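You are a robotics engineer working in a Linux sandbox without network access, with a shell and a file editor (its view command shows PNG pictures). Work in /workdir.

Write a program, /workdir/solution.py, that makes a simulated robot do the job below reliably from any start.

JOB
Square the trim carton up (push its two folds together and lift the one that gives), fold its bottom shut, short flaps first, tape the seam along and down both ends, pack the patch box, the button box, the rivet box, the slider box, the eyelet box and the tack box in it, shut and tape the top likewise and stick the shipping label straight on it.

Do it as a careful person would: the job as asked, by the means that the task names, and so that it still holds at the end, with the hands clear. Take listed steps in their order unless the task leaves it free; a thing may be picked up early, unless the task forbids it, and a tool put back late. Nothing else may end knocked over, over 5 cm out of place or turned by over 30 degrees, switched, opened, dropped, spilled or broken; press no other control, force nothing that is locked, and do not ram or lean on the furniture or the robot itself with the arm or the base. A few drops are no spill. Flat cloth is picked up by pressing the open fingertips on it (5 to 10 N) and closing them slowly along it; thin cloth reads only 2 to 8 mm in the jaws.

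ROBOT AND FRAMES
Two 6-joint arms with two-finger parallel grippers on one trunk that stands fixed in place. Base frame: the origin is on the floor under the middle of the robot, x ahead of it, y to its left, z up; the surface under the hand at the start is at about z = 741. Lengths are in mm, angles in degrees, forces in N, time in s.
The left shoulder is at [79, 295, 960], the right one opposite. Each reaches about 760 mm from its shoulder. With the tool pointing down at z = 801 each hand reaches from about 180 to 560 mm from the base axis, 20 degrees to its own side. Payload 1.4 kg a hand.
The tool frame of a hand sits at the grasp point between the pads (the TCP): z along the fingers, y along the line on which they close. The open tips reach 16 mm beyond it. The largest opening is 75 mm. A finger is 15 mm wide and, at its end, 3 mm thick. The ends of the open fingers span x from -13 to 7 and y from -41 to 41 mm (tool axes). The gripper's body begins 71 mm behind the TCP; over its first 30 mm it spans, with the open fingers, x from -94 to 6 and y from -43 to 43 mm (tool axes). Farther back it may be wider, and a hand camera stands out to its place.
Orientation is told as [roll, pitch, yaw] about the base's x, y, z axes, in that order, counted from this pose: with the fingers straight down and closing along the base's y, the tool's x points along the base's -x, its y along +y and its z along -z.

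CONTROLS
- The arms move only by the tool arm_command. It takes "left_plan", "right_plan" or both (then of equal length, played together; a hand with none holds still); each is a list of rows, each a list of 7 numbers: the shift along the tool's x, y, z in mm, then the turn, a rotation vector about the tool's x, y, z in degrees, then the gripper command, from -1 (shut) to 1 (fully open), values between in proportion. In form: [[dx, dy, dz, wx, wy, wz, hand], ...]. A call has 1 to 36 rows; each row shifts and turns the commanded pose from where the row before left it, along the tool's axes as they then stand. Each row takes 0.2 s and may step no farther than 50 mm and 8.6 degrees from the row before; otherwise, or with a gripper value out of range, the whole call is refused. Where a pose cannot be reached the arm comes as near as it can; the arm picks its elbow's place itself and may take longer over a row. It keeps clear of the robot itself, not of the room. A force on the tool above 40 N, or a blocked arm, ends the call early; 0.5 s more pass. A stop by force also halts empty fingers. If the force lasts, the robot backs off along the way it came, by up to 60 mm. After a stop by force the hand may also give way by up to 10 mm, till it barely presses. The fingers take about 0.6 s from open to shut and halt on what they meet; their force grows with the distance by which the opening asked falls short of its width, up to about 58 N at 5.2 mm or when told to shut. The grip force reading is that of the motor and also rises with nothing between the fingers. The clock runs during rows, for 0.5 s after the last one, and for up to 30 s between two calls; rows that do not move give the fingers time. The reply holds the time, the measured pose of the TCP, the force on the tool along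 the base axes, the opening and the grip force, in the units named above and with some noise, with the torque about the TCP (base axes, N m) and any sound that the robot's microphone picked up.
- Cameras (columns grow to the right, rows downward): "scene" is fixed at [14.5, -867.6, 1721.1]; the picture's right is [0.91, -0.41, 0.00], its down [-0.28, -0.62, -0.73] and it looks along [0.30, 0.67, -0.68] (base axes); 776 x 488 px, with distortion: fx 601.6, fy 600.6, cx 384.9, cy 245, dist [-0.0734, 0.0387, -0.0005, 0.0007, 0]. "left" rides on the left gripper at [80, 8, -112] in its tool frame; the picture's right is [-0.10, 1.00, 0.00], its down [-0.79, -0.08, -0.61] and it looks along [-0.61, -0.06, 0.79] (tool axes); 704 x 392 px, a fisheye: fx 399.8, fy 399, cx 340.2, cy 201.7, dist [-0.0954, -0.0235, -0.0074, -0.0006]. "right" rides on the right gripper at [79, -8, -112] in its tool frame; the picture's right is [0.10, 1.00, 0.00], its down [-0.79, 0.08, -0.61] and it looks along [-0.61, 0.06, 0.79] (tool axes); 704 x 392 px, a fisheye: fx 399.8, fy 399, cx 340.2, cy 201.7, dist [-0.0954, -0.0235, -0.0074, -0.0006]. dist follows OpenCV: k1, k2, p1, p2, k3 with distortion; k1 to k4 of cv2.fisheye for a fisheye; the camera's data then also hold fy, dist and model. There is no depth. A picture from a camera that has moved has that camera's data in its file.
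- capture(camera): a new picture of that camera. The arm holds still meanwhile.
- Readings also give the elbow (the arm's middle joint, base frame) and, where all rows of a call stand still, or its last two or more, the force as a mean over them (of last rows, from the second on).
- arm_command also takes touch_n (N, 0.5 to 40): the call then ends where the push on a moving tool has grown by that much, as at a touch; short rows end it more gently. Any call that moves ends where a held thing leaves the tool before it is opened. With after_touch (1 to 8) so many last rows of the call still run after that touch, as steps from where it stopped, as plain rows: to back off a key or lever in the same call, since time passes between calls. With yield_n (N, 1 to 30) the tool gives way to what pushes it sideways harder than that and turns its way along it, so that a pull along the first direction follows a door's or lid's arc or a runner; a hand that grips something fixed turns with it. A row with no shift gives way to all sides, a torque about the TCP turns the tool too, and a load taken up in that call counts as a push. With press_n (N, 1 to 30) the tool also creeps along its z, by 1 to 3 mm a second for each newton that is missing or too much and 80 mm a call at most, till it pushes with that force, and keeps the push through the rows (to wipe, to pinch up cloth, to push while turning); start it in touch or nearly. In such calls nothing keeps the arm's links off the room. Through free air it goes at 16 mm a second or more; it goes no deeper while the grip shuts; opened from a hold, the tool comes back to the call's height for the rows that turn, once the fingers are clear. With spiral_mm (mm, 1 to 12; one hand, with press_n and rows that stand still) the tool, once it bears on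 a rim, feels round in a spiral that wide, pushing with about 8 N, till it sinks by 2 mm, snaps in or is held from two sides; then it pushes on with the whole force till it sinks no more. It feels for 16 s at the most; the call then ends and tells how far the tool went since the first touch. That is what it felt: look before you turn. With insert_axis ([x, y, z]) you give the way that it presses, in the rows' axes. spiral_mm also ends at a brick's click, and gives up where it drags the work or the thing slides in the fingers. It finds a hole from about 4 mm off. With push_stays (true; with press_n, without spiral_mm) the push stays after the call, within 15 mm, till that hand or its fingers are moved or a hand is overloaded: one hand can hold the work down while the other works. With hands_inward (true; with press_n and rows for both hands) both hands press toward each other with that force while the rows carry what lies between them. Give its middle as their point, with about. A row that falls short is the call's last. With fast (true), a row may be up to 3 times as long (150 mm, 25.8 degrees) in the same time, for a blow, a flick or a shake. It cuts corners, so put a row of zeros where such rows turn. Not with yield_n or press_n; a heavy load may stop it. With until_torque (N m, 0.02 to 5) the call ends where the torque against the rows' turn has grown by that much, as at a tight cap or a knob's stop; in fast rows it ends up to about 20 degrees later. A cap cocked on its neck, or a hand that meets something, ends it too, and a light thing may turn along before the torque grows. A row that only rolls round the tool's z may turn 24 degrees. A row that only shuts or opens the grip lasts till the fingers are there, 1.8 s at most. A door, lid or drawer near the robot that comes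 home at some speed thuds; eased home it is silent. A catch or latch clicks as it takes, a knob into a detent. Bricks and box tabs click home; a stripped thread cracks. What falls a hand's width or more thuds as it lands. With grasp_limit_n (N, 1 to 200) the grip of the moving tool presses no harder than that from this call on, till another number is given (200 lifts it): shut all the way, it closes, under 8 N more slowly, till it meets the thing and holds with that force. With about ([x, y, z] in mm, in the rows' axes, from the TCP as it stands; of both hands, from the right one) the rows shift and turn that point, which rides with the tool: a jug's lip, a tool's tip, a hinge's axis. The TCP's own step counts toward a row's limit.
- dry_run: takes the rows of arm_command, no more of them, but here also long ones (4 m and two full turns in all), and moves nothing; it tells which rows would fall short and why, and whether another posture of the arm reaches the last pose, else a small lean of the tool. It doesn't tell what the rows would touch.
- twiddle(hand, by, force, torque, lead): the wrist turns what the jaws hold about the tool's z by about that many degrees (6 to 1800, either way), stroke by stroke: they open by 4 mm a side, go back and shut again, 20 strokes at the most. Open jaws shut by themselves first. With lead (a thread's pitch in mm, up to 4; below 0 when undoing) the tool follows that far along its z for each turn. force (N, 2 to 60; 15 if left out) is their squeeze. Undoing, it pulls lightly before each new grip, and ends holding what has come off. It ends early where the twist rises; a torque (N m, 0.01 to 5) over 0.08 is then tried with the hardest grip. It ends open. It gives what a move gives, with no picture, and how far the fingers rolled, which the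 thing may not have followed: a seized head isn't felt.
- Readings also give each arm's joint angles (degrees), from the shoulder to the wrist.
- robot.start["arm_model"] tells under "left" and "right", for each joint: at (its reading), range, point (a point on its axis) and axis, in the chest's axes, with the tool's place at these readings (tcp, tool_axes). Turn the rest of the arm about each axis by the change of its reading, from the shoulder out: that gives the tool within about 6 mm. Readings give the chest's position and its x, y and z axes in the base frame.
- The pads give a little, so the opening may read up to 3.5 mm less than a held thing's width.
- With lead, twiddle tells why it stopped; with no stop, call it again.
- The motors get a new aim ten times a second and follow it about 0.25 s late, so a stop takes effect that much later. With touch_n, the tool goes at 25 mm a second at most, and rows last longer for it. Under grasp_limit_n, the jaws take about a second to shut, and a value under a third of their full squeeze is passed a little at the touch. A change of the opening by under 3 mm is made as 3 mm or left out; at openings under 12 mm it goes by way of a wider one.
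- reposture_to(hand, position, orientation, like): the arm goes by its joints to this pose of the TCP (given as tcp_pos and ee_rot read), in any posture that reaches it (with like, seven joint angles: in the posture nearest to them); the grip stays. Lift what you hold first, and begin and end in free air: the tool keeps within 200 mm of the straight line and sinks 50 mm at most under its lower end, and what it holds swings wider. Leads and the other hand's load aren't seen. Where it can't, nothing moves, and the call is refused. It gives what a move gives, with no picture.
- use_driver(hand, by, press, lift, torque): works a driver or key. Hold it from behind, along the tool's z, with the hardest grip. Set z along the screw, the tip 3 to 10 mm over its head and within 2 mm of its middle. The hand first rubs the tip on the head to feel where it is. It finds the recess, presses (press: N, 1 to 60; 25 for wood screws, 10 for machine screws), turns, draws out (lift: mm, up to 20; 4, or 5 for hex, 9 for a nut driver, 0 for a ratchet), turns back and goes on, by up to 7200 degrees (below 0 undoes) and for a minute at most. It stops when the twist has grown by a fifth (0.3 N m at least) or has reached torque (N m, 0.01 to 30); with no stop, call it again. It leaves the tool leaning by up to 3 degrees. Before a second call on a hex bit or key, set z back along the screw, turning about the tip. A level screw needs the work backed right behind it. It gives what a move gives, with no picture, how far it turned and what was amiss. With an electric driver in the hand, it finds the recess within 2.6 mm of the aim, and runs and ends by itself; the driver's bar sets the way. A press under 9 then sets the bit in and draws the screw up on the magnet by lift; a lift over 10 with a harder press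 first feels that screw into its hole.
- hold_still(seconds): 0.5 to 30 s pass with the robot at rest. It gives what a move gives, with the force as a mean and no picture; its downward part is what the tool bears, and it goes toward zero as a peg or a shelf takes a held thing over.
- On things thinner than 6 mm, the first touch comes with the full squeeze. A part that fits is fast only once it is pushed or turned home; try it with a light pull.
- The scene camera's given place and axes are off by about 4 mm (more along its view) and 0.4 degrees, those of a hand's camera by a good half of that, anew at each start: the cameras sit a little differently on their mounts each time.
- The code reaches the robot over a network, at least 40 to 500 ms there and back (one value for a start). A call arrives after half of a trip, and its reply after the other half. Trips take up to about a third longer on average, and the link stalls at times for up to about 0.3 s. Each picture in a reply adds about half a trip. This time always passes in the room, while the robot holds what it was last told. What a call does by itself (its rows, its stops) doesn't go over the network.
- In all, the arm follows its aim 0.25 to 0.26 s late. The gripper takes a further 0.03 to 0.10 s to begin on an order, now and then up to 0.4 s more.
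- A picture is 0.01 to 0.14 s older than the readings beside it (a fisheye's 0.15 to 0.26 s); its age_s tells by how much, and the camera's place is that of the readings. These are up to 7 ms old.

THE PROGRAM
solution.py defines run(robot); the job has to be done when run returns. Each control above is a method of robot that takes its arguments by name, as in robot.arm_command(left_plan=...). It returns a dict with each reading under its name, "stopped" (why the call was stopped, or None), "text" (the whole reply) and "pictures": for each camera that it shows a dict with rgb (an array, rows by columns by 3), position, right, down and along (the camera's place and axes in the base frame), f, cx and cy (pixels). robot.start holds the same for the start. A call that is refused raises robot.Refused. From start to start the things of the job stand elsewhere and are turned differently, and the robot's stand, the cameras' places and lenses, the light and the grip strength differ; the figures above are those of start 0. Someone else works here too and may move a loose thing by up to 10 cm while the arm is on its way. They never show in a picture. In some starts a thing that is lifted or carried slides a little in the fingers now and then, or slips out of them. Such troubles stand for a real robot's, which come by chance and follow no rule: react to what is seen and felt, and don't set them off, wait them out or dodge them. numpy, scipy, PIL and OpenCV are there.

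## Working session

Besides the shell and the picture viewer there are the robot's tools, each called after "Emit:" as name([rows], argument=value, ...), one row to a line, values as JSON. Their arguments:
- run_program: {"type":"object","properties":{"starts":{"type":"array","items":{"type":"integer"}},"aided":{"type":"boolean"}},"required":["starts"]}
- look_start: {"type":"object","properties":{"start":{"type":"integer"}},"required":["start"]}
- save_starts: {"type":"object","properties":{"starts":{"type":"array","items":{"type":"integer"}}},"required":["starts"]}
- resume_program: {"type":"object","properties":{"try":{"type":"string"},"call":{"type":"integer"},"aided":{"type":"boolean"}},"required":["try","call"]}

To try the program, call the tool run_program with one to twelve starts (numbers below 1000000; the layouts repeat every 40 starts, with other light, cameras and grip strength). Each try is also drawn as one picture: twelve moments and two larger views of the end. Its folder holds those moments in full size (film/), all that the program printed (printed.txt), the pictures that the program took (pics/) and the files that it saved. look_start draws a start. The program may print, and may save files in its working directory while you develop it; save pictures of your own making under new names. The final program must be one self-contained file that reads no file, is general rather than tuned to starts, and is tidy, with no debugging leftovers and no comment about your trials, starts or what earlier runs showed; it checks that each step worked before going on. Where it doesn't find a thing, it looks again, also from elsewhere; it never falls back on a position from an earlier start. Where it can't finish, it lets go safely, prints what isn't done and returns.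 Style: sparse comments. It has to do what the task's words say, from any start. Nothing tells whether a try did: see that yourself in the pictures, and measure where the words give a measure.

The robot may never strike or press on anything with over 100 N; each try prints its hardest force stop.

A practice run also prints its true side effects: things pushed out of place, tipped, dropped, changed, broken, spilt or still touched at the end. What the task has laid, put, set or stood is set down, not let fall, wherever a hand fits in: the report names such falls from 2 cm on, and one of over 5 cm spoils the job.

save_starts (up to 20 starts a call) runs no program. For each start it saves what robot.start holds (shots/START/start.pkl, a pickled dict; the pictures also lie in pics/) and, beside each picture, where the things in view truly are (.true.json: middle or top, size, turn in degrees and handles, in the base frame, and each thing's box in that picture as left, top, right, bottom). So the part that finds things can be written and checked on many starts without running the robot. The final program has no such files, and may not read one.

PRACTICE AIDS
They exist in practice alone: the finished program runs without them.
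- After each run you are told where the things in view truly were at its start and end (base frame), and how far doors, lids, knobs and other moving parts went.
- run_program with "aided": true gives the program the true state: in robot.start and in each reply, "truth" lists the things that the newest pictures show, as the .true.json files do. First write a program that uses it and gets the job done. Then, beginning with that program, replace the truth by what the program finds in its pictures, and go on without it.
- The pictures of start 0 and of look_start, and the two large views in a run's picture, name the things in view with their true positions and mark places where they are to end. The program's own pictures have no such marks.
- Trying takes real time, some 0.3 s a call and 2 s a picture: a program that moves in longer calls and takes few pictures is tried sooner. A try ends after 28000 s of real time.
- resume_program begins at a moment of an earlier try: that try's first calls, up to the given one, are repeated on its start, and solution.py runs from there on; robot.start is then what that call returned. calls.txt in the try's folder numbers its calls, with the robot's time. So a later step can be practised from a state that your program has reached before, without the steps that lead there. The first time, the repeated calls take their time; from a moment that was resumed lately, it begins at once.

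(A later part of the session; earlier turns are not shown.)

```bash
cd /workdir && cat src/b_arms.py
```

```text
# ---------------------------------------------------------------- arms

STIFFNESS = V(80, 80, 80, 10, 10, 10) * 1000
FRICTION = V(0.6, 1.0, 1.0, 0.25, 0.15, 0.15) * 1000
SLACK = V(0.25, 0.62, 0.2, 0.2, 0.25, 0.25)
PLAY = V(-0.45, -0.05, -0.03, -0.06, -0.03, -0.14)
PARK = V(-60, 10, 85, 60, 90, 0)
TIP = V(-3, 0, 16)


def block(centre, half, R=np.eye(3)):
    return np.asarray(centre, float), R, np.asarray(half, float)


def back(pose, by, *grip):
    return (pose[0] - pose[1][:, 2] * by, pose[1], *grip)


def shifted(pose, by):
    return (pose[0] + by, *pose[1:])


def raised(pose, by):
    return shifted(pose, EZ * by)


def opening(width):
    return min(OPEN, width / 37.5 - 1)


def hand_spheres(width):
    """Rows of x, y, z and radius that cover the hand, in its tool frame."""
    S = []
    for z in (13, -3, -20, -38, -57):
        thick = 1.5 + (16 - z) * 0.155
        for x in np.linspace(6 - thick * 1.3, -10 - (16 - z) * 0.93, 2 + (16 - z) // 22):
            S += [(x, s * (width / 2 + thick), z, thick) for s in (1, -1)]
    S += [(x, y, -86, 16) for x in np.linspace(-80, -8, 4) for y in (-29, 0, 29)]
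    S += [(-44, 0, z, 42) for z in (-130, -165)]
    S += [(25, 0, -110, 12), (50, 0, -115, 12), (87, 0, -121, 34)]
    return np.array(S, float)


class Arms:
    """Moves the arms in true coordinates; a pose is (position, rotation[, grip])."""

    def __init__(self, robot):
        self.robot = robot
        self.last = robot.start
        chest = np.array(robot.start["chest position"])
        self.nominal, self.kin = ({s: Kin(robot.start["arm_model"][s], chest) for s in SIDES} for _ in range(2))
        self.sent = {s: self.reading(s) for s in SIDES}
        self.grip = {s: opening(self.width(s)) for s in SIDES}
        self.slack = {s: np.zeros(6) for s in SIDES}
        self.holds, self.load, self.weight, self.gain = {}, {}, {}, {}
        for s in SIDES:
            self.release(s)
        self.room = {"table": [block((700, 0, TABLE - 100), (560, 1500, 100))],
                     "fixed": [block((42, 0, 765), (131, 430, 108)), block((960, 0, 1000), (100, 900, 300)), block((-48, 0, 1200), (45, 45, 400))]}
        self.correct({s: np.zeros(15) for s in SIDES})

    @contextmanager
    def supposing(self, grip, *without):
        """For planning: the fingers stand at grip, and some things don't count as obstacles."""
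        room, grips = self.room, self.grip
        self.room, self.grip = {name: group for name, group in room.items() if name not in without}, dict.fromkeys(SIDES, grip)
        try:
            yield
        finally:
            self.room, self.grip = room, grips

    def correct(self, errors):
        self.error = errors
        for s, e in errors.items():
            self.kin[s].base, self.kin[s].lim = e[6:9], self.nominal[s].lim + e[:6, None] + V(2, -2)
        self.cmd = {s: self.kin[s].chain(self.aim(s))[:2] for s in SIDES}

    def reading(self, s):
        return np.array(self.last[s + "_tcp_pos"], float), rpy(*self.last[s + "_ee_rot"])

    def width(self, s):
        return self.last[s + "_grip_width"]

    def motors(self, s, pose):
        return self.nominal[s].ik(*pose, np.array(self.last[s + "_joint angles"])[Kin.J])[0]

    def droop(self, s, q):
        """How far the motors give under what the hand carries."""
        weight, point = self.weight[s]
        return np.degrees(-weight * self.lever(s, q, point)[2] / STIFFNESS) if weight else 0.0

    def true(self, s, motors):
        q = motors + self.error[s][:6]
        return q + self.kin[s].sag(q)

    def aim(self, s):
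        q = self.true(s, self.motors(s, self.sent[s]))
        return q + self.droop(s, q)

    def q(self, s):
        motors = self.motors(s, self.reading(s))
        return self.true(s, motors) + PLAY * (self.motors(s, self.sent[s]) - motors)

    def pose(self, s):
        return self.kin[s].chain(self.q(s))[:2]

    def point(self, s, point):
        p, R = self.pose(s)
        return p + R @ point

    def solve(self, s, p, R):
        """Joint angles for a pose, or None."""
        q = self.kin[s].rough(p, R)
        if q is None or self.kin[s].margin(q) < -0.5:
            return None
        q, miss = self.kin[s].ik(p, R, q)
        return q if miss < 0.5 else None

    def first_in_reach(self, s, *poses):
        return next((pose for pose in poses if self.solve(s, *pose) is not None), poses[-1])

    def ease(self, s, poses, floor=-99):
        """The least room, in the joints and around the arm, along a row of poses; gives up at floor."""
        qs = [self.kin[s].rough(*pose[:2]) for pose in poses]
        least = min(-99 if q is None else min(self.kin[s].margin(q), q[2] - 22) for q in qs)
        for q in qs:
            if least > floor:
                least = min(least, 2 * self.clearance({OTHER[s]: PARK, s: q}, [s]))
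        return least

    def is_free(self, s, poses, margin):
        qs = (self.solve(s, *pose) for pose in poses)
        return all(q is not None and self.kin[s].margin(q) > 1 and self.clearance({OTHER[s]: self.aim(OTHER[s]), s: q}, [s]) > margin for q in qs)

    def easiest(self, s, options, enough=99):
        """Of (choice, poses) pairs, the room and the choice of the first with enough room, else of the one with most."""
        best = -99, None
        for choice, poses in options:
            room = self.ease(s, poses, best[0]) if best[0] < enough else -99
            if room > best[0]:
                best = room, choice
        return best

    def lever(self, s, q, point):
        _, R, J = self.kin[s].jac(q)
        return J[:3] + np.cross(J[3:].T, R @ point).T

    def force(self, s, point):
        """The force that the hand exerts at a point of the tool, from how far the joints lag."""
        q = self.true(s, self.motors(s, self.reading(s)))
        torque = STIFFNESS * np.radians(self.aim(s) - q)
        return np.linalg.lstsq(self.lever(s, q, point).T / FRICTION[:, None], torque / FRICTION, rcond=None)[0]

    def bend(self, s, pose, force, point):
        """The command that brings the soft arm to a pose while it exerts a force there."""
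        q = self.solve(s, pose[0], pose[1])
        if q is None:
            raise Failed("a pose is out of reach")
        kin = self.kin[s]
        q = np.clip(q + np.degrees(self.lever(s, q, point).T @ force / STIFFNESS), kin.lim[:, 0] + 1, kin.lim[:, 1] - 1)
        return (*kin.chain(q)[:2], *pose[2:])

    def play(self, paths, **options):
        """Sends one row for each pose."""
        orders = {s: [] for s in paths}
        for s, path in paths.items():
            q = self.aim(s)
            for p, R, _ in path:
                before, (q, miss) = q, self.kin[s].ik(p, R, q)
                if miss > 1.5:
                    raise Failed("a pose is out of reach")
                self.slack[s] = np.clip(self.slack[s] + q - before, -SLACK, SLACK)
                orders[s].append(self.nominal[s].chain(q - self.error[s][:6] - self.kin[s].sag(q) - self.droop(s, q))[:2])
        first = 0
        while first < max(map(len, paths.values())):
            plans = {s + "_plan": [] for s in paths}
            for s, path in paths.items():
                for (p, R), (*pose, grip) in zip(orders[s][first:first + 36], path[first:first + 36]):
                    p0, R0 = self.sent[s]
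                    row = np.r_[R0.T @ (p - p0), rotvec(R0.T @ R)]
                    row *= min(1, 49.5 / (norm(row[:3]) + 1e-9), 8.5 / (norm(row[3:]) + 1e-9)) * (norm(row) > 0.2)
                    plans[s + "_plan"].append([*row.tolist(), float(np.clip(grip, SHUT, OPEN))])
                    self.sent[s] = p0 + R0 @ row[:3], R0 @ from_rotvec(row[3:])
                    self.cmd[s], self.grip[s] = tuple(pose), grip
            self.last = self.robot.arm_command(**plans, **options)
            stopped, held_back = self.last["stopped"] or "", self.mind_shortfall()
            if stopped:
                self.sent.update({s: self.reading(s) for s in SIDES if s in paths or s in stopped})
                self.correct(self.error)
            slipped = re.search(r"row (\d+) \((\w+) hand\): the held thing left", stopped)
            for s, width in self.holds.items():
                if width is not None and (self.width(s) < width - 7 or slipped and slipped[2] == s):
                    self.release(s)
                    raise Failed("a held thing slipped out of the fingers")
            if (stopped or held_back) and not slipped:
                raise (Failed if stopped else HeldBack)("an arm was stopped")
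            first += max(int(slipped[1]) - 1, 0) if slipped else 36

    def mind_shortfall(self):
        """After a row that fell short, the robot's aim lies nearer to the hand; tells whether it kept an arm off itself."""
        found = re.findall(r"(left|right) hand out of reach.*: (.*?); short by ([\d.]+) mm and ([\d.]+) degrees", self.last["text"])
        for s, why, far, angle in found:
            (p, R), (at, H) = self.sent[s], self.reading(s)
            self.sent[s] = p + capped(at - p, float(far)), R @ from_rotvec(capped(rotvec(R.T @ H), float(angle)))
            self.correct(self.error)
            _, _, trunk = self.room["fixed"][0]
            trunk[0] += 4 * ("body" in why)
        return "would meet" in self.last["text"]

    def release(self, s):
        self.holds[s], self.load[s], self.weight[s] = None, np.zeros((0, 4)), (0.0, np.zeros(3))

    def go(self, step=30, rows=1, **options):
        """Straight lines through the poses given under left and right, in step with each other."""
        ways = {s: options.pop(s) for s in SIDES if s in options}
        ways = {s: w if isinstance(w, list) else [w] for s, w in ways.items()}
        at = {s: (*self.cmd[s], self.grip[s]) for s in ways}
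        paths = {s: [] for s in ways}
        for k in range(max(map(len, ways.values()))):
            to = {s: (*w[min(k, len(w) - 1)], at[s][2])[:3] for s, w in ways.items()}
            spin = {s: rotvec(at[s][1].T @ to[s][1]) for s in ways}
            n = max([rows] + [math.ceil(max(norm(to[s][0] - at[s][0]) / step, norm(spin[s]) / min(8, step / 2))) for s in ways])
            for s in ways:
                paths[s] += [(at[s][0] + (to[s][0] - at[s][0]) * i / n, at[s][1] @ from_rotvec(spin[s] * i / n), to[s][2])
                             for i in range(1, n + 1)]
            at = to
        self.play(paths, **options)

    def reach(self, s, pose, tries=1, step=15, tolerance=1.5):
        """Goes straight to a pose, making up for each joint's lag and friction; returns by how much it was missed."""
        goal = self.solve(s, pose[0], pose[1])
        if goal is None:
            raise Failed("a pose is out of reach")
        for _ in range(tries):
            way = goal - self.q(s)
            lead = (SLACK * np.clip(way / 0.3, -1, 1) - self.slack[s]) * (way * self.slack[s] < 0.5 * SLACK * np.abs(way)) * (np.abs(way) > 0.12)
            order = goal + np.clip(self.aim(s) - self.q(s) + 0.8 * lead, -3, 3)
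            self.go(step=step, rows=2, **{s: (*self.kin[s].chain(order)[:2], *pose[2:])})
            miss = self.pose(s)[0] - pose[0]
            if norm(miss) < tolerance:
                break
        return miss

    def jaws(self, s, grip, **options):
        self.go(rows=3, **{s: (*self.cmd[s], grip)}, **options)
        return self.width(s)

    def spheres(self, s, q):
        p, R, joints, axs = self.kin[s].chain(q)
        hand = np.vstack([hand_spheres(37.5 * (self.grip[s] + 1)), self.load[s]])
        links = np.vstack([joints[4] + axs[4] * 22, (joints[3] + joints[4]) / 2, np.linspace(joints[3], joints[2], 7),
                           np.linspace(joints[2], joints[1], 5)[1:], [joints[0] + EZ * z for z in (-10, -70)]])
        return np.vstack([hand[:, :3] @ R.T + p, links]), np.r_[hand[:, 3], np.full(len(links), 38)]

    def clearance(self, qs, moving):
        boxes = [b for group in self.room.values() for b in group]
        centre, turned, half = (np.array(a) for a in zip(*boxes))
        body = {s: self.spheres(s, q) for s, q in qs.items()}
        (P, r), (Q, t) = body["left"], body["right"]
        least = (cdist(P, Q) - r[:, None] - t).min() - 20
        for s in moving:
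            P, r = body[s]
            outside = np.abs(np.einsum("bpi,bij->bpj", P[:-2] - centre[:, None], turned)) - half[:, None]
            least = min(least, (np.linalg.norm(np.maximum(outside, 0), axis=2) - r[:-2]).min(),
                        (cdist(P[:-13], P[-6:]) - r[:-13, None] - r[-6:]).min())
        return least

    def route(self, goals, margin, tries):
        """A smooth curve in joint space that keeps clear of the room and the other arm."""
        now = {s: self.aim(s) for s in SIDES}
        ends = [self.clearance(now, goals), self.clearance({**now, **goals}, goals)]
        if ends[1] < 0:
            return None
        rng = np.random.default_rng(0)
        for attempt in range(tries):
            spread = V(22, 14, 22, 35, 35, 30) * min(1.5, attempt / 30)
            knots = {s: np.array([now[s], *np.clip([now[s] + (q - now[s]) * f + rng.normal(size=6) * spread for f in (1 / 3, 2 / 3)],
                                                  self.kin[s].lim[:, 0] + 4, self.kin[s].lim[:, 1] - 4), q]) for s, q in goals.items()}

            def curve(t, knots=knots):
                return {s: V((1 - t) ** 3, 3 * t * (1 - t) ** 2, 3 * t * t * (1 - t), t ** 3) @ k for s, k in knots.items()}

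            if all(self.clearance({**now, **curve(t)}, goals) >= min(margin, ends[0] - 3 + 100 * t, ends[1] - 3 + 100 * (1 - t))
                   for t in (np.arange(1, 37) * 17 % 37) / 37):
                return curve
        return None

    def travel(self, speed=1.0, margin=28, grip=None, still=0, **targets):
        """Moves through free air to poses or joint angles; a new grip is taken on the way."""
        goals = {s: t if isinstance(t, np.ndarray) else self.solve(s, t[0], t[1]) for s, t in targets.items()}
        if any(q is None for q in goals.values()):
            raise Failed("a pose is out of reach")
        grips = {s: self.grip[s] if grip is None else grip[s] if isinstance(grip, dict) else grip for s in goals}
        self.grip.update({s: max(self.grip[s], g) for s, g in grips.items()})
        curve = self.route(goals, margin, 150 if len(goals) > 1 else 500)
        if curve is None and len(goals) > 1:
            for s, q in goals.items():
                self.travel(speed, margin, grips[s], still, **{s: q})
            return
        if curve is None:
            self.go(rows=3, **{s: (*self.cmd[s], grips[s]) for s in goals})
            curve = self.route(goals, margin / 2, 500)
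        if curve is None:
            raise Failed("no free way for the arm")
        fine = np.linspace(0, 1, 41)
        poses = [[self.kin[s].chain(q)[:2] for s, q in curve(t).items()] for t in fine]
        length = np.cumsum([0] + [1e-6 + max(max(norm(b[0] - a[0]) / 44, norm(rotvec(a[1].T @ b[1])) / 7.5) for a, b in zip(*pair))
                                  for pair in zip(poses, poses[1:])])
        pace = np.ones(math.ceil(length[-1] / speed) + 1)
        pace[[0, -1]] = 0.5
        times = np.r_[np.interp(np.cumsum(pace) / pace.sum() * length[-1], length, fine), np.ones(still)]
        self.play({s: [(*self.kin[s].chain(curve(t)[s])[:2], grips[s]) for t in times] for s in goals})
        # The summed-up rows drift from the robot's own aim; free air shows by how much.
        for s in goals:
            if not self.weight[s][0]:
                summed = self.motors(s, self.sent[s])
                drift = self.motors(s, self.reading(s)) + self.slack[s] - summed
                note("WARN drift %s %s" % (s, drift) if np.abs(drift).max() > 1.5 else "")
                self.sent[s] = self.nominal[s].chain(summed + drift * (1 if np.abs(drift).max() > 2 else 0.2))[:2]
        self.correct(self.error)

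    def picture(self, camera):
        reply = self.robot.capture(camera=camera)
        self.last = {**self.last, **reply}
        cam = Cam(reply["pictures"][camera])
        if camera in SIDES:
            p, R = self.reading(camera)
            cam.side, cam.joints, cam.gain = camera, self.q(camera) - self.error[camera][:6], self.gain.get(camera)
            cam.mount = R.T @ (cam.p - p), R.T @ cam.R
            cam.p, cam.R = camera_pose(self.nominal[camera], cam, self.error[camera])
        cam.robot = np.vstack([np.column_stack(self.spheres(s, self.q(s))) for s in SIDES if s != camera])
        return cam

    def gaze(self, s, eye, at, spin=0):
        """Joint angles that put a hand camera at eye, with the point at above the fingertips in its picture."""
        R = turn(at - eye, spin) @ axes(at - eye, EZ * (at - eye)[2]) @ turn(EY, 22)
        return self.solve(s, eye - R @ V(80, 8 * SIGN[s], -112), R)


def camera_pose(kin, cam, error):
    p, R = kin.chain(cam.joints + error[:6])[:2]
    return p + error[6:9] + R @ (cam.mount[0] + error[9:12]), R @ from_rotvec(error[12:]) @ cam.mount[1]
```

```bash
cd /workdir && ls runs/126_start231/film; ls runs/126_start230/pics | grep png | tr '\n' ' '; python3 - <<'EOF'
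import cv2,numpy as np
d='/workdir/runs/126_start231/pics/'
ims=[cv2.imread(d+n) for n in ('659_right.png','661_right.png','663_right.png','672_left.png')]
cv2.imwrite('/workdir/tmp/m.png',np.vstack([np.hstack(ims[:2]),np.hstack(ims[2:])]))
EOF
grep -n "class Taping" -A75 src/e_grips.py
```

```text
00_0s.png
01_43s.png
02_109s.png
03_157s.png
04_220s.png
05_311s.png
06_388s.png
07_537s.png
08_753s.png
09_931s.png
10_1098s.png
11_1246s.png
000_left.png 000_right.png 000_scene.png 002_left.png 003_right.png 006_left.png 007_right.png 009_left.png 010_right.png 013_left.png 014_right.png 017_left.png 018_right.png 021_left.png 022_right.png 025_left.png 026_right.png 028_left.png 029_right.png 032_left.png 033_right.png 035_left.png 036_right.png 041_left.png 045_left.png 057_left.png 060_left.png 064_left.png 076_left.png 078_left.png 082_left.png 093_left.png 095_left.png 100_left.png 111_left.png 125_left.png 126_right.png 150_left.png 151_right.png 167_left.png 169_right.png 177_left.png 178_right.png 186_left.png 187_right.png 190_right.png 192_right.png 200_right.png 234_left.png 235_right.png 237_left.png 238_right.png 249_left.png 250_right.png 275_left.png 277_right.png 279_left.png 280_right.png 282_right.png 285_right.png 294_left.png 339_right.png 341_left.png 342_right.png 344_left.png 347_right.png 356_left.png 357_right.png 365_left.png 366_right.png 373_left.png 374_right.png 382_left.png 383_right.png 393_left.png 394_right.png 396_left.png 397_right.png 401_left.png 403_left.png 405_left.png 407_left.png 409_left.png 411_left.png 413_left.png 417_right.png 426_right.png 429_left.png 433_left.png 434_right.png 438_right.png 447_right.png 450_left.png 459_left.png 463_right.png 465_left.png 466_right.png 469_left.png 471_left.png 473_left.png 475_left.png 477_left.png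 479_left.png 481_left.png 491_left.png 492_right.png 495_right.png 504_right.png 508_left.png 517_left.png 520_right.png 527_right.png 530_right.png 532_left.png 533_right.png 536_left.png 538_left.png 540_left.png 542_left.png 544_left.png 546_left.png 548_left.png 559_left.png 560_right.png 563_right.png 572_right.png 575_left.png 585_left.png 588_right.png 590_left.png 591_right.png 594_left.png 596_left.png 598_left.png 600_left.png 602_left.png 604_left.png 606_left.png 617_left.png 618_right.png 621_right.png 630_right.png 633_left.png 635_left.png 636_right.png 640_left.png 642_left.png 644_left.png 646_left.png 648_left.png 650_left.png 652_left.png 654_left.png 656_left.png 657_right.png 660_left.png 662_left.png 664_left.png 666_left.png 668_left.png 671_left.png 673_left.png 675_left.png 677_left.png 678_right.png 681_left.png 683_left.png 685_left.png 687_left.png 689_left.png 691_left.png 693_left.png 697_right.png 707_left.png 708_right.png 711_left.png 713_left.png 715_left.png 717_left.png 719_left.png 721_left.png 723_left.png 726_right.png 728_right.png 730_right.png 732_right.png 735_right.png 737_right.png 739_right.png 742_left.png 175:class Taping:
176-    """Commands for the gun's roller and the left fingertips, measured from the middle of the carton's top."""
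177-
178-    def __init__(self, arms, carton, held):
179-        self.arms, self.carton, self.held = arms, carton, held
180-        self.roller, self.top, self.trim, self.cut = held[0] + held[1] @ ROLLER, carton.top(), np.zeros(3), False
181-
182-    def astride(self, along, gap, up=0, aside=0, force=0):
183-        pose, tip = fingertips_astride(self.carton, along, gap, up, aside)
184-        return self.arms.bend("left", pose, -EZ * force, tip)
185-
186-    def thrust(self, push):
187-        """A push on the near end is aimed at the left fingertips, which take it up; else it would swing the carton about them."""
188-        return self.carton.seam * push + self.carton.across * 0.38 * min(push, 0)
189-
190-    def beside(self, force, off=0, push=0):
191-        pose, tip = fingertip_on_flap(self.carton, 0, 90, 34, 35, 0, 30, off)
192-        return self.arms.bend("left", pose, -EZ * force - 0.6 * self.thrust(push), tip)
193-
194-    def gun(self, along, up, lean, push=0, lift=0):
195-        seam = self.carton.seam
196-        ahead, roll_side = -EZ * cos(lean) - seam * sin(lean), EZ * sin(lean) - seam * cos(lean)
197-        G = np.column_stack([ahead, roll_side, np.cross(ahead, roll_side)])
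198-        at = self.top + seam * along + EZ * up + self.trim
199-        return self.arms.bend("right", holding(self.held, at - G @ ROLLER, G), self.thrust(push) + EZ * lift, self.roller)
200-
201-    def place(self):
202-        """How far the roller has got along the seam, across it and up."""
203-        return (self.arms.point("right", self.roller) - self.top) @ self.carton.R
204-
205-    def roll(self, *rows, level=False):
206-        """Leads the roller on, making up for its sideways drift, and with level also for its height."""
207-        for row in rows:
208-            brace = {"left": self.beside(16, 0, *row[3:4])} if row[0] > LONG + 10 else {}
209-            with suppress(HeldBack):
210-                self.arms.go(right=self.gun(*row), step=8, **brace)
211-            self.cut |= "snap" in str(self.arms.last.get("heard"))
212-            _, across, up = self.place()
213-            self.trim -= 0.6 * (self.carton.across * across + EZ * (up - row[1]) * level)
214-            note("roll %s" % (row,), REC.job, roller=self.roller)
```

View /workdir/tmp/m.png

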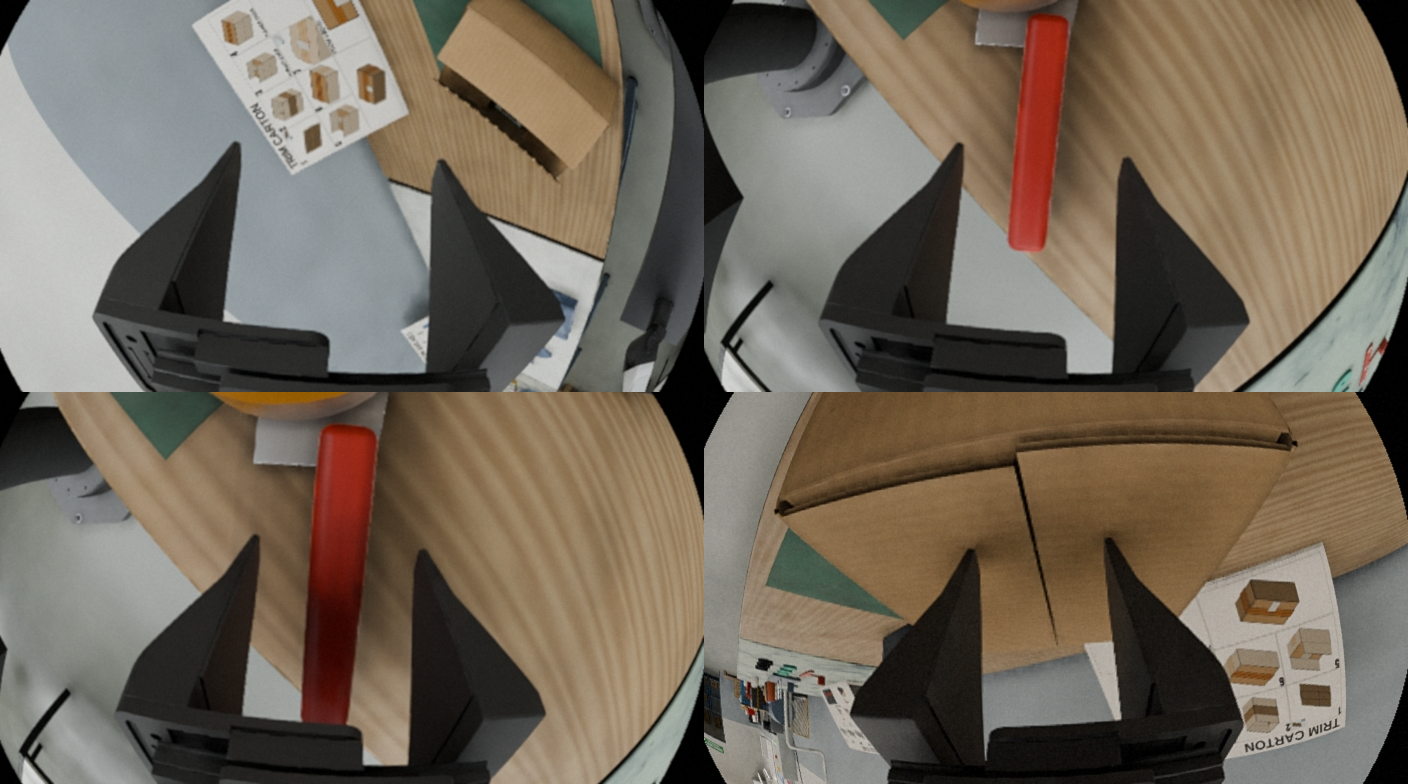

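```bash
cd /workdir && cat > solution.py <<'EOF'
def run(robot):
    print(robot.start["text"])
EOF
```

```text
(no output)
```

Emit:
resume_program(try="126_start231", call=616, aided=true)

```text
start 231: the program ran to its end; ended at 1191 s after 0 calls; force stops 0; side effects: tc carton back top is still touched; tc carton front top is still touched; tc gun is still touched; picture: runs/127_start231/film.png
truly, at the start (base frame, mm): trim carton middle [521.0, -119.0, 743.0], turned -94.0 degrees; patch box middle [496.0, 110.0, 758.0], turned 171.0 degrees; trim carton inside top [477.0, -116.0, 829.0], turned -94.0 degrees; button box middle [629.0, 94.0, 757.0], turned 53.0 degrees; rivet box middle [365.0, 122.0, 755.0], turned -84.0 degrees; slider box middle [581.0, 261.0, 755.0], turned -51.0 degrees; eyelet box middle [724.0, 194.0, 754.0], turned -103.0 degrees; tack box middle [465.0, 274.0, 754.0], turned -113.0 degrees; shipping label middle [550.0, -509.0, 815.0], turned -86.0 degrees; trim carton front bottom flap middle [427.0, -113.0, 743.0], turned to 0.0 degrees (shut 90.0, open 0.0); trim carton left bottom flap middle [434.0, -78.0, 750.0], turned to 0.0 degrees (shut 90.0, open 0.0); trim carton back bottom flap middle [416.0, -282.0, 753.0], turned to 0.0 degrees (shut 90.0, open 0.0); trim carton left wall middle [523.0, -84.0, 750.0], turned to 2.0 degrees (shut 90.0, open 0.0); trim carton right bottom flap middle [417.0, -318.0, 746.0], turned to -0.0 degrees (shut 90.0, open 0.0); trim carton back wall middle [509.0, -289.0, 753.0], turned to 178.0 degrees (shut 90.0, open 0.0); trim carton right wall middle [507.0, -324.0, 746.0], turned to 2.0 degrees (shut 90.0, open 0.0)
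truly, at the end (base frame, mm): trim carton middle [472.0, 23.0, 793.0], turned -38.0 degrees; patch box middle [443.0, -19.0, 762.0], turned 140.0 degrees; trim carton inside top [420.0, -46.0, 749.0], turned -38.0 degrees; rivet box middle [442.0, -22.0, 795.0], turned -39.0 degrees; tack box middle [408.0, -72.0, 822.0], turned 144.0 degrees; shipping label middle [550.0, -509.0, 815.0], turned -86.0 degrees; trim carton left top flap middle [361.0, 1.0, 836.0], turned to 95.9 degrees (shut 90.0, open 0.0); trim carton front top flap middle [446.0, -11.0, 844.0], turned to 90.0 degrees (shut 90.0, open 0.0); trim carton left wall middle [325.0, 26.0, 793.0], turned to 87.7 degrees (shut 90.0, open 0.0); trim carton back top flap middle [398.0, -85.0, 844.0], turned to 90.4 degrees (shut 90.0, open 0.0); red tape gun middle [615.0, -125.0, 1018.0], turned 60.0 degrees; trim carton left bottom flap middle [361.0, 1.0, 748.0], turned to 91.4 degrees (shut 90.0, open 0.0); trim carton back wall middle [372.0, -119.0, 793.0], turned to 92.3 degrees (shut 90.0, open 0.0); trim carton front bottom flap middle [446.0, -11.0, 743.0], turned to 90.0 degrees (shut 90.0, open 0.0); trim carton back bottom flap middle [398.0, -85.0, 743.0], turned to 90.0 degrees (shut 90.0, open 0.0); trim carton right top flap middle [484.0, -97.0, 836.0], turned to 96.0 degrees (shut 90.0, open 0.0)
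truly, parts that move: trim carton front bottom flap turns from 90 (shut) to 0 (open) degrees: 0 at the start, -1.1 to 90.4 on the way, 90 at the end; trim carton left bottom flap turns from 90 (shut) to 0 (open) degrees: 0 at the start, 0 to 162.9 on the way, 91.4 at the end; trim carton back bottom flap turns from 90 (shut) to 0 (open) degrees: 0 at the start, 0 to 90.5 on the way, 90 at the end; trim carton left wall turns from 90 (shut) to 0 (open) degrees: 2 at the start, 2 to 135 on the way, 87.7 at the end; trim carton right bottom flap turns from 90 (shut) to 0 (open) degrees: -0 at the start, -0 to 159.8 on the way, 93.6 at the end; trim carton back wall turns from 90 (shut) to 0 (open) degrees: 178 at the start, 45 to 178 on the way, 92.3 at the end; trim carton right wall turns from 90 (shut) to 0 (open) degrees: 2 at the start, 2 to 135 on the way, 87.7 at the end; trim carton left top flap turns from 90 (shut) to 0 (open) degrees: 0 at the start, 0 to 164.5 on the way, 95.9 at the end
time_s: 1191.1
left_tcp_pos: [367.0, 2.2, 857.0]
left_ee_rot: [-1.2, -29.4, -35.6]
left_force: [-2.5, 3.9, 22.6]
left_torque: [-0.34, 0.11, -0.09]
left_grip_width: 48.5
left_finger_force: 0.6
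left_joint angles: [44.5, 23.1, 0.0, 107.7, 19.9, 93.2, 7.8]
left_elbow: [148.1, 212.9, 1202.8]
right_tcp_pos: [569.9, -160.1, 1077.7]
right_ee_rot: [4.4, -69.1, 47.8]
right_force: [1.3, 0.5, -6.0]
right_torque: [-0.2, 0.23, -0.01]
right_grip_width: 21.7
right_finger_force: 56.9
right_joint angles: [3.8, 20.0, 0.0, 82.1, 17.8, 45.4, -20.4]
right_elbow: [170.0, -292.9, 1208.2]
right joints allow a turn about the tool's z of: [140.0, -90.0]
chest position: [-0.1, -0.2, 960.0]
chest axes: [[1.0, 0.0, 0.0003], [0.0, 1.0, -0.0001], [-0.0003, 0.0001, 1.0]]
```

```bash
cd /workdir; cat src/a_math.py | sed -n '/^class Kin/,/^class Cam/p'
```

```text
class Kin:
    """Forward and inverse kinematics of one arm, base frame."""
    J = [0, 1, 3, 4, 5, 6]

    def __init__(self, model, chest):
        self.at = np.array(model["at"])[self.J]
        self.lim = np.array(model["range"])[self.J]
        self.pt = np.array(model["point"])[self.J] + chest
        self.ax = np.array([unit(model["axis"][j]) for j in self.J])
        self.tcp = np.array(model["tcp"]) + chest
        self.R0 = Rot.from_matrix(np.array(model["tool_axes"]).T).as_matrix()
        self.K = [np.array([[0, -a[2], a[1]], [a[2], 0, -a[0]], [-a[1], a[0], 0]]) for a in self.ax]
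        self.base = np.zeros(3)
        self.sign = np.sign(self.pt[0, 1])

    def chain(self, q):
        R, t = np.eye(3), self.base
        pts, axs = [], []
        for i in range(6):
            pts.append(R @ self.pt[i] + t)
            axs.append(R @ self.ax[i])
            a = math.radians(q[i] - self.at[i])
            Ri = np.eye(3) + math.sin(a) * self.K[i] + (1 - math.cos(a)) * self.K[i] @ self.K[i]
            t = t + R @ (self.pt[i] - Ri @ self.pt[i])
            R = R @ Ri
        return R @ self.tcp + t, R @ self.R0, np.array(pts), np.array(axs)

    def jac(self, q):
        p, R, pts, axs = self.chain(q)
        return p, R, np.vstack([np.cross(axs, p - pts).T, axs.T])

    def rough(self, p, R):
        """The elbow-up joint angles in closed form, whatever the joints' limits; None if the pose is too far."""
        x, y, z = p + R @ V(-43.7, 0, -166.5) - self.base - V(*self.pt[0, :2], self.pt[1, 2])
        forward, sideways = V(x, y, 0) / math.hypot(x, y), V(-y, x, 0) / math.hypot(x, y)
        pitch = math.atan2(R[:, 2] @ forward, R[2, 2]) % (2 * math.pi)
        x, z = math.hypot(x, y) - 20 - 73.9 * math.sin(pitch), z - 73.9 * math.cos(pitch)
        bend = (x * x + z * z - 264.05 ** 2 - 252.2 ** 2) / (2 * 264.05 * 252.2)
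        if abs(bend) > 0.999:
            return None
        bend = math.acos(bend)
        shoulder = math.atan2(x, z) - math.atan2(252.2 * math.sin(bend), 264.05 + 252.2 * math.cos(bend))
        axis = EZ * math.sin(pitch) - forward * math.cos(pitch)
        q = np.degrees([-self.sign * math.atan2(forward[1], forward[0]), shoulder, bend, pitch - shoulder - bend,
                        math.acos(np.clip(-self.sign * R[:, 2] @ sideways, -1, 1)), self.sign * math.atan2(-R[:, 1] @ axis, -R[:, 0] @ axis)])
        return wrap(q + V(0, 0, 13.74, -13.74, 0, 0))

    def ik(self, p, R, q, n=40):
        q = np.array(q, float)
        W = V(1, 1, 1, 200, 200, 200)
        for _ in range(n):
            pc, Rc, J = self.jac(q)
            e = np.r_[p - pc, Rot.from_matrix(R @ Rc.T).as_rotvec()] * W
            if np.abs(e).max() < 0.05:
                break
            J = J * W[:, None]
            dq = np.degrees(np.linalg.solve(J.T @ J + 50 * np.eye(6), J.T @ e))
            q = np.clip(q + dq * min(1, 25 / np.abs(dq).max()), self.lim[:, 0], self.lim[:, 1])
        return q, float(np.linalg.norm(e))

    def sag(self, q):
        """How far the links and gears give under their own weight, in degrees a joint."""
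        p, R, pts, axs = self.chain(q)
        masses = ((1.3, (pts[1] + pts[2]) / 2), (1.0, (pts[2] + pts[3]) / 2), (0.45, (pts[3] + pts[4]) / 2), (0.35, pts[5]),
                  (0.7, p + R @ V(-35, 0, -90)))
        torque = np.zeros(6)
        for j, (mass, at) in enumerate(masses, 2):
            arm = at - pts[:j]
            torque[:j] += (axs[:j, 1] * arm[:, 0] - axs[:j, 0] * arm[:, 1]) * mass * 0.00981
        return V(0, 0.07, 0, 0.34, 0.55, 0) * torque + V(0, -0.08, 0.13, 0.13, 0.1, 0) * np.tanh(torque / 0.05)

    def margin(self, q):
        return float(np.minimum(q - self.lim[:, 0], self.lim[:, 1] - q).min())


class Cam:
```

```bash
cd /workdir && export OMP_NUM_THREADS=1; cat tmp/st.py; cat mk.py; sed -n '/^def gun_grip/,/^$/p' src/e_grips.py; cat > tmp/r1.py <<'EOF'
exec(open('/workdir/tmp/lib.py').read())
for f in sorted(glob.glob('/workdir/runs/123_start22[1-3]/see_*roller.pkl')):
    k,vs,a=load(f); p,R=a[2]; print(f[-30:],I(a[0].centre),I(p),I(Rot.from_matrix(R@np.diag([-1,1,-1])).as_euler('xyz',degrees=True)))
EOF
python3 tmp/r1.py
```

```text
from lib import *
import base64
def states(run): return {x['n']:x for x in map(json.loads,open('/workdir/runs/%s/state.txt'%run))}
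class R_: pass
def jobat(run,n):
    x=states(run)[n]; r=R_(); r.start=pickle.load(open('/workdir/shots/0/start.pkl','rb')); r.start.update(x['last']); job=Job(r); a=job.arms
    fixed={k:a.room[k] for k in ('fixed','table')}
    d,a.error,a.weight,a.load,a.room,a.slack,a.holds,a.gain=pickle.loads(base64.b64decode(x['job'])); a.room.update(fixed)
    for k,(cls,v) in d.items():
        if cls: o=object.__new__(globals()[cls]); o.__dict__.update(v); v=o
        setattr(job,k,v)
    a.sent={s:(np.array(v[0]),np.array(v[1])) for s,v in x['cmd'].items()}; a.grip=x['grip']; a.correct(a.error); return job
def nearest(a,s,q,groups=None,top=3):
    P,r=a.spheres(s,q); n=len(P); nl=len(a.load[s]); nf=n-15-nl-17; out=[]
    lab=lambda k:"finger" if k<nf else "body" if k<nf+12 else "wrist" if k<nf+14 else "cam" if k<nf+17 else "load" if k<n-15 else "arm%d"%(k-n+15)
    for g,B in a.room.items():
        if groups and g not in groups: continue
        for j,(c,T,h) in enumerate(B):
            d=(np.linalg.norm(np.maximum(np.abs((P-c)@T)-h,0),axis=1)-r)[:-2]; k=d.argmin(); out.append((int(d[k]),'%s%d-%s@%s'%(g,j,lab(k),I(P[k]))))
    return sorted(out)[:top]
"""mk.py test.py [try call]: builds solution.py and runs it on the mock."""
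import sys, json, os, glob, traceback, time
R = None
if len(sys.argv) > 2:
    d = glob.glob("/workdir/runs/%s*" % sys.argv[2])[0]
    key = ("step", int(sys.argv[3][1:])) if sys.argv[3][0] == "s" else ("n", int(sys.argv[3]))
    R = [x for x in map(json.loads, open(d + "/state.txt")) if x.get(key[0]) == key[1]][-1]
    R.pop("truth", None); print("resume", d.split("/")[-1], R["n"]); os.environ.setdefault("S", str(int(d.split("start")[-1]) % 40))
src = "".join(open(f).read() for f in sorted(glob.glob("/workdir/src/*.py"))) + "\nRESUME = %r\n" % (R,) + open("devlib.py").read() + open(sys.argv[1]).read()
if not os.environ.get("DRY"): open("solution.py", "w").write(src)
if os.environ.get("NOMOCK"): compile(src, "s", "exec"); sys.exit()
os.makedirs("tmp/mock%s" % os.environ.get("S", ""), exist_ok=True); os.chdir("tmp/mock%s" % os.environ.get("S", ""))
open("built.py", "w").write(src)
M = {}
exec(compile(src, os.getcwd() + "/built.py", "exec"), M)
exec(open("/workdir/stubs.py").read(), M)
ZONE = []
_bend = M["Arms"].bend
def bend(self, s, pose, force, point):
    out = _bend(self, s, pose, force, point); q = self.solve(s, *out[:2])
    if q is None or self.kin[s].margin(q) < 1.1: M["print"]("! #%d %s bent to a limit" % (M["REC"].n + 1, s))
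    return pose
M["Arms"].bend = bend
import numpy as np, pickle
class Mock:
    mock = True
    class Refused(Exception): pass
    def __init__(s):
        d = pickle.load(open("/workdir/shots/%s/start.pkl" % os.environ.get("S", "7"), "rb"))
        s.start = d; s.t = 0; s.held = {}
        s.kin = {h: M["Kin"](d["arm_model"][h], np.array(d["chest position"])) for h in M["SIDES"]}
        if R: d.update(R["last"])
        s.P = {h: (np.array(d[h + "_tcp_pos"], float), M["rpy"](*d[h + "_ee_rot"])) for h in M["SIDES"]}
        if R and R["cmd"]: s.P = {h: tuple(map(np.array, v)) for h, v in R["cmd"].items()}
        s.q = {h: s.kin[h].ik(*s.P[h], np.array(d[h + "_joint angles"])[M["Kin"].J])[0] for h in M["SIDES"]}
        s.m = dict(s.q)
        s.w = {h: d[h + "_grip_width"] for h in M["SIDES"]}
        d.update(s.reply())
    def reply(s):
        d = {"stopped": None, "time_s": s.t, "text": "", "heard": "snap" if getattr(s, "snap", 0) else ""}
        for h in M["SIDES"]:
            p, Rm = s.kin[h].chain(s.m[h])[:2]
            d.update({h + "_tcp_pos": p.tolist(), h + "_ee_rot": M["to_rpy"](Rm).tolist(), h + "_force": [0,0,0], h + "_finger_force": 0, h + "_torque": [0,0,0], h + "_grip_width": s.w[h], h + "_joint angles": np.insert(s.q[h], 2, 0).tolist()})
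        return d
    def arm_command(s, left_plan=None, right_plan=None, **kw):
        plans = {h: r for h, r in (("left", left_plan), ("right", right_plan)) if r}
        low = {}; a = s.a
        def note(k, v, lim):
            if v < lim: low[k] = min(low.get(k, 99), round(v))
        for i in range(len(left_plan or right_plan)):
            for h, rows in plans.items():
                r = rows[i]
                assert np.linalg.norm(r[:3]) <= 50 and np.linalg.norm(r[3:6]) <= 8.6, r
                p, Rm = s.P[h]
                s.P[h] = p + Rm @ r[:3], Rm @ M["from_rotvec"](r[3:6]); s.w[h] = max(round(37.5 * (r[6] + 1)), s.held.get(h, 0))
                if r[6] > -1: s.held[h] = 0
                elif "grasp_limit_n" in kw:
                    near = [b for b in s.rec.job.boxes.values() if np.linalg.norm(b[0] - p) < 35]
                    s.held[h] = 2 * near[0][2][np.abs(Rm[:, 1] @ near[0][1]).argmax()] if near else 21.8 if h == "right" else 2.5; s.w[h] = s.held[h]
                s.q[h] = s.kin[h].ik(*s.P[h], s.q[h])[0]
                s.m[h] = np.clip(s.m[h], s.q[h] - M["SLACK"], s.q[h] + M["SLACK"])
                note(h[0] + ":joint", s.kin[h].margin(s.q[h]), 5)
            B = {h: a.spheres(h, a.true(h, s.m[h]) + a.droop(h, s.q[h])) for h in M["SIDES"]}
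            def lab(h, k):
                n = len(B[h][0]); nl = len(a.load[h]); nf = n - 15 - nl - 17
                return "finger" if k < nf else "body" if k < nf + 12 else "wrist" if k < nf + 14 else "cam" if k < nf + 17 else "load" if k < n - 15 else "arm"
            for h in plans:
                P, r = B[h]
                ZONE.extend((s.rec.n, *x[:2], t) for x, t in zip(P[:-2], r) if x[2] - t < 790)
                for g, boxes in a.room.items():
                    for j, (c, Rb, half) in enumerate(boxes):
                        d = np.linalg.norm(np.maximum(np.abs((P[:-2] - c) @ Rb) - half, 0), axis=1) - r[:-2]
                        for k in np.where(d < 8)[0]:
                            if (lab(h, k) not in ("finger", "load") or g != "carton" or d[k] < -9 and lab(h, k) == "load") and (lab(h, k), g) not in (("load", "table"), ("finger", "table")): note("%s:%s-%s%d" % (h[0], lab(h, k), g, j), d[k], 8)
                note(h[0] + ":self", (M["cdist"](P[:-13], P[-6:]) - r[:-13, None] - r[-6:]).min(), 15)
            d = M["cdist"](B["left"][0], B["right"][0]) - B["left"][1][:, None] - B["right"][1]
            i, j = np.unravel_index(d.argmin(), d.shape); note(lab("left", i) + "/" + lab("right", j), d.min(), 18 if lab("left", i) + lab("right", j) != "fingerfinger" else 0)
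            for h, dd in zip(M["SIDES"], (d, d.T)): dd[len(dd) - 15 - len(a.load[h]):len(dd) - 15] = 999
            i, j = np.unravel_index(d.argmin(), d.shape); note("guard:" + lab("left", i) + "/" + lab("right", j), d.min(), 56 if lab("left", i) + lab("right", j) != "fingerfinger" else 3)
        if low: M["print"]("!", "#%d" % (s.rec.n + 1), " ".join("%s=%d" % kv for kv in low.items()))
        s.t += 0.2 * len(left_plan or right_plan) + 0.8
        f = sys._getframe(1); s.snap = False
        while f: s.snap |= f.f_code.co_name == "run_tape" and f.f_locals.get("lean", 99) < 39; f = f.f_back
        return s.reply()
    def hold_still(s, seconds): return s.reply()
    def capture(s, camera): return {"pictures": s.start["pictures"], "truth": [t for c in ("scene", "left", "right") for t in json.load(open("/workdir/shots/%s/pics/000_%s.true.json" % (os.environ.get("S", "7"), c)))["things"]]}
t0 = time.time()
try:
    m = Mock(); M["run"](m); print("mock ok, %.0f s (cpu %.0f)" % (m.t, time.time() - t0))
except Exception:
    print("after call", m.rec.n, "".join(l for l in traceback.format_exc().splitlines(True)[-19:] if "^^" not in l and "~~" not in l).replace(os.getcwd(), ""))
np.save("zone.npy", np.array(ZONE))
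print("".join(l for l in open("log.txt") if l.startswith(("!", "==")) or os.environ.get("V")))
def gun_grip(gun, flip):
    """Flip 1 has the camera over the handle's end; flip -1, the grip for taping, has it over the roll."""
    origin, G = gun
    tilt = 25 if flip > 0 else 20
    fingers, closing = V(sin(tilt), 0, -cos(tilt)), EY * flip
    return origin + G @ V(-35, 0, -6), G @ np.column_stack([np.cross(closing, fingers), closing, fingers])

23_start221/see_293_roller.pkl 418,-61,878 568,-173,1164 12,-69,40
23_start221/see_638_roller.pkl 418,-59,794 565,-175,1074 13,-68,38
23_start222/see_262_roller.pkl 417,-58,878 566,-172,1160 12,-69,40
23_start222/see_614_roller.pkl 419,-56,794 571,-171,1080 12,-69,40
23_start223/see_267_roller.pkl 424,-62,878 574,-172,1174 9,-70,43
23_start223/see_591_roller.pkl 418,-52,794 566,-167,1076 13,-68,39
```

```bash
cd /workdir && export OMP_NUM_THREADS=1; cat > tmp/r1.py <<'EOF'
exec(open('/workdir/tmp/lib.py').read())
ims=[]
for f in sorted(glob.glob('/workdir/runs/123_start22[1-2]/see_6*roller.pkl')):
    k,vs,a=load(f); p,R=a[2]; print(f[-30:],I(p),I(p+R@a[1][0]),[ (n,t) for n,t in vs[0].truth.items() if 'gun' in n]); ims.append(vs[0].rgb)
im=cv2.imread('/workdir/runs/127_start231/film.png')[600:,:,::-1]
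ims+= [im[:,:640],im[:,640:]]
save('/workdir/tmp/m.png',ims,2)
EOF
python3 tmp/r1.py | cut -c1-500
```

```text
23_start221/see_638_roller.pkl 565,-175,1074 558,-178,1039 [('red tape gun', {'name': 'red tape gun', 'centre': [569.0, -185.0, 1015.0], 'size': [307.0, 125.0, 58.0], 'yaw': 134.0, 'tilt': 90, 'foot_top_z': [858.0, 1172.0], 'handles': [[560.0, -178.0, 1109.0]]})]
23_start222/see_614_roller.pkl 571,-171,1080 564,-174,1045 [('red tape gun', {'name': 'red tape gun', 'centre': [572.0, -183.0, 1021.0], 'size': [307.0, 125.0, 58.0], 'yaw': 117.0, 'tilt': 92, 'foot_top_z': [863.0, 1179.0], 'handles': [[562.0, -177.0, 1115.0]]})]
```

View /workdir/tmp/m.png

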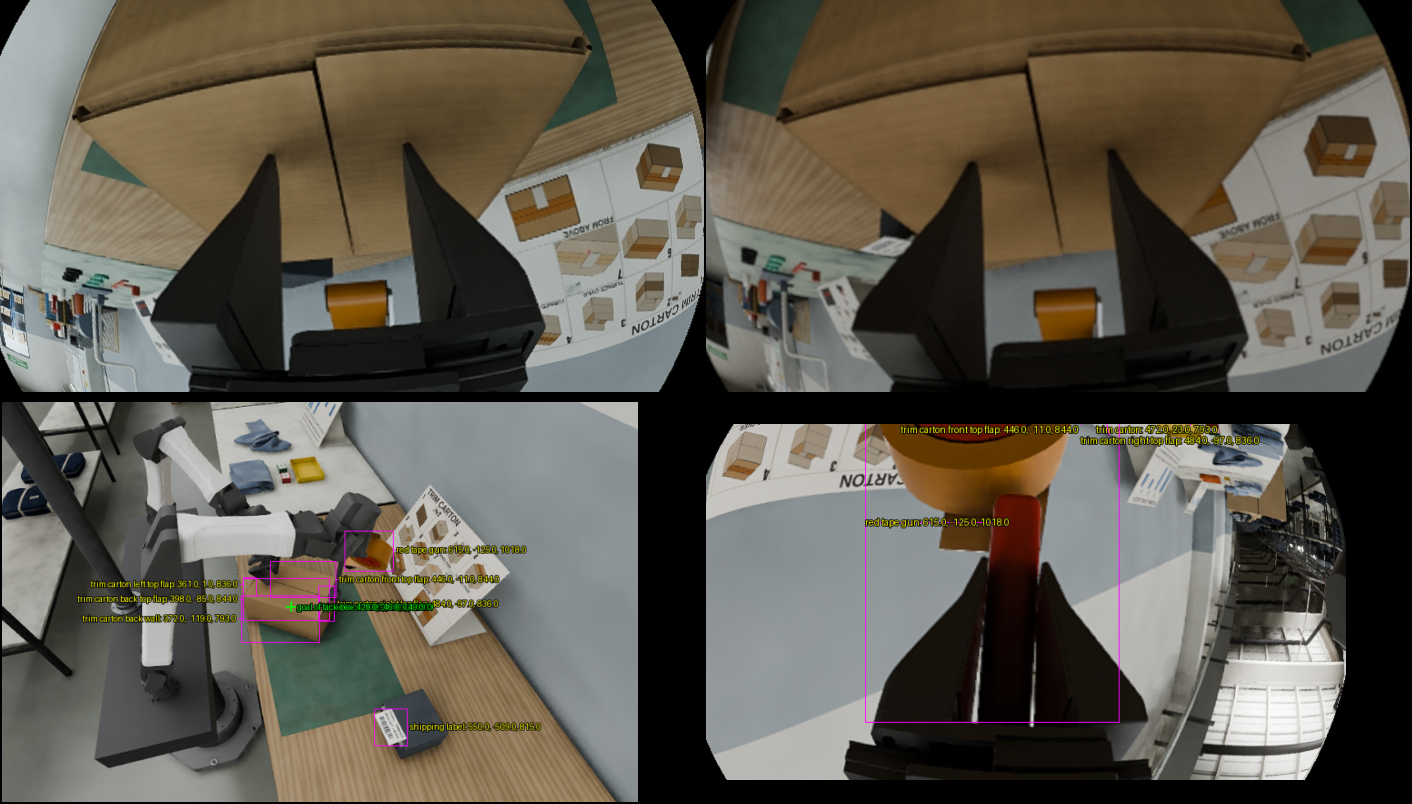

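```bash
cd /workdir && export OMP_NUM_THREADS=1; grep -c "roller False" runs/1[12]*_start*/log.txt | grep -v ":0"; grep -h "^#[0-9]* roller" runs/12[0-3]_start*/log.txt | awk '{print $3}' | tr '\n' ' '; echo; grep -E "patch|TROUBLE" runs/120_start70/log.txt | cut -c1-150; python3 - <<'EOF'
import cv2,numpy as np,json
d='/workdir/runs/126_start230/pics/'
ns='417_right 426_right 429_left 438_right 447_right 450_left 459_left 463_right 495_right 504_right 508_left 517_left 520_right 527_right 530_right 563_right 572_right 575_left 585_left 588_right 621_right 630_right 633_left 697_right'.split()
ims=[]
for n in ns:
    im=cv2.resize(cv2.imread(d+n+'.png'),None,fx=.5,fy=.5); cv2.putText(im,n,(5,15),0,.5,(0,255,255)); ims.append(im)
cv2.imwrite('/workdir/tmp/m.png',np.vstack([np.hstack(ims[k:k+4]) for k in range(0,24,4)]))
EOF
```

```text
0,-14,-1 0,-5,-3 0,-2,8 0,1,7 0,-3,7 0,0,5 0,-4,3 0,-3,4 0,4,5 0,3,6 0,-16,7 0,2,7 0,0,-2 0,-1,2 0,-1,0 0,3,5 0,-4,5 0,-1,6 0,-1,4 0,4,6 0,-8,4 0,2,2 0,3,5 0,0,7 0,0,7 0,3,7 0,-1,-2 0,1,4 0,-2,-1 0,-1,4 0,1,6 0,1,1 0,2,8 0,3,6 0,2,4 0,4,4 0,-16,1 0,-13,0 0,-12,6 0,-2,4 0,-1,2 0,1,5 0,-2,7 0,-4,7 0,-13,2 0,0,5 0,-1,5 0,-3,3 0,3,5 0,-23,4 0,-16,2 0,-1,4 0,2,7 0,-16,5 0,3,7 0,1,6 0,-3,6 0,-1,7 0,-3,9 0,0,8 0,3,1 0,1,2 0,-14,5 0,-4,6 0,-5,6 0,-6,7 0,-3,4 0,-1,7 0,-11,5 0,-3,7 0,-2,5 0,-4,6 0,1,2 0,2,5 0,6,4 0,3,2 0,-5,6 0,-3,6 0,-1,7 0,4,9 
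#30 patch box found 677,-47,759 102 h36 e 2,13,1 1.2 tilt 0 sup 12,16,356
     patch box 677,-47,759 102 h36 e 2,13,1 1.2 tilt 0 sup 35,0,456
#91 shift patch box right (0, 1, 42, 0, np.float64(0.0)) from [676.8 -47. ] to [430. 220.]
#94 patch box 692,-46,749 101 h36 e -1,-2,-9 -0.0 tilt 0 sup 37,54,54
#94 TROUBLE the patch box lies otherwise than planned for make_room:2242>clear_work_area:2236>shift_one:2214>pick:2074>grasp:2062
#113 patch box 691,-47,749 101 h36 e -1,-1,-9 0.5 tilt 0 sup 30,75,60
#121 patch box 702,-73,748 107 h36 e -3,1,-10 0.1 tilt 0 sup 33,86,51
#121 shift patch box right (0, 1, 42, 0, np.float64(13.0)) from [701.5 -72.9] to [430. 220.]
#124 patch box 704,-70,749 107 h36 e 0,-2,-9 0.4 tilt 0 sup 35,50,54
#128 patch box 706,-68,749 109 h36 e 1,-4,-9 2.0 tilt 0 sup 32,50,41
#131 grasped patch box (0, 1, 42, 0, np.float64(13.0)) w 67.9
#137 patch box 433,221,755 117 h36 e 0,-4,-3 -0.6 tilt 0 sup 35,47,54
#137 shift patch box left (1, -1, 0, 0, np.float64(0.0)) from [432.8 221.4] to [550. 280.]
#140 patch box 429,218,755 117 h36 e -1,1,-3 -0.6 tilt 0 sup 32,97,49
#142 patch box 429,218,755 117 h36 e -1,1,-3 -0.6 tilt 0 sup 37,98,50
#145 grasped patch box (1, -1, 0, 0, np.float64(0.0)) w 49.3
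#151 patch box 549,279,752 74 h36 e -2,-1,-6 -0.5 tilt 0 sup 33,84,50
#401 patch box 549,280,752 75 h36 e -1,-1,-6 0.2 tilt 0 sup 27,93,49
#405 patch box 550,280,753 75 h36 e -1,-1,-5 0.2 tilt 0 sup 37,94,50
#408 grasped patch box (1, -1, 0, 0, -10) w 49.7
     patch box 0,-37,-30 0
#419    patch box in the carton: [np.int64(324)]
== 9 pack the patch box: call 419, t=952 (real 64)
     patch box 0,-37,-30 0
     patch box 0,-37,-30 0
     patch box 0,-37,-30 0
     patch box 0,-37,-30 0
     patch box 0,-37,-30 0
```

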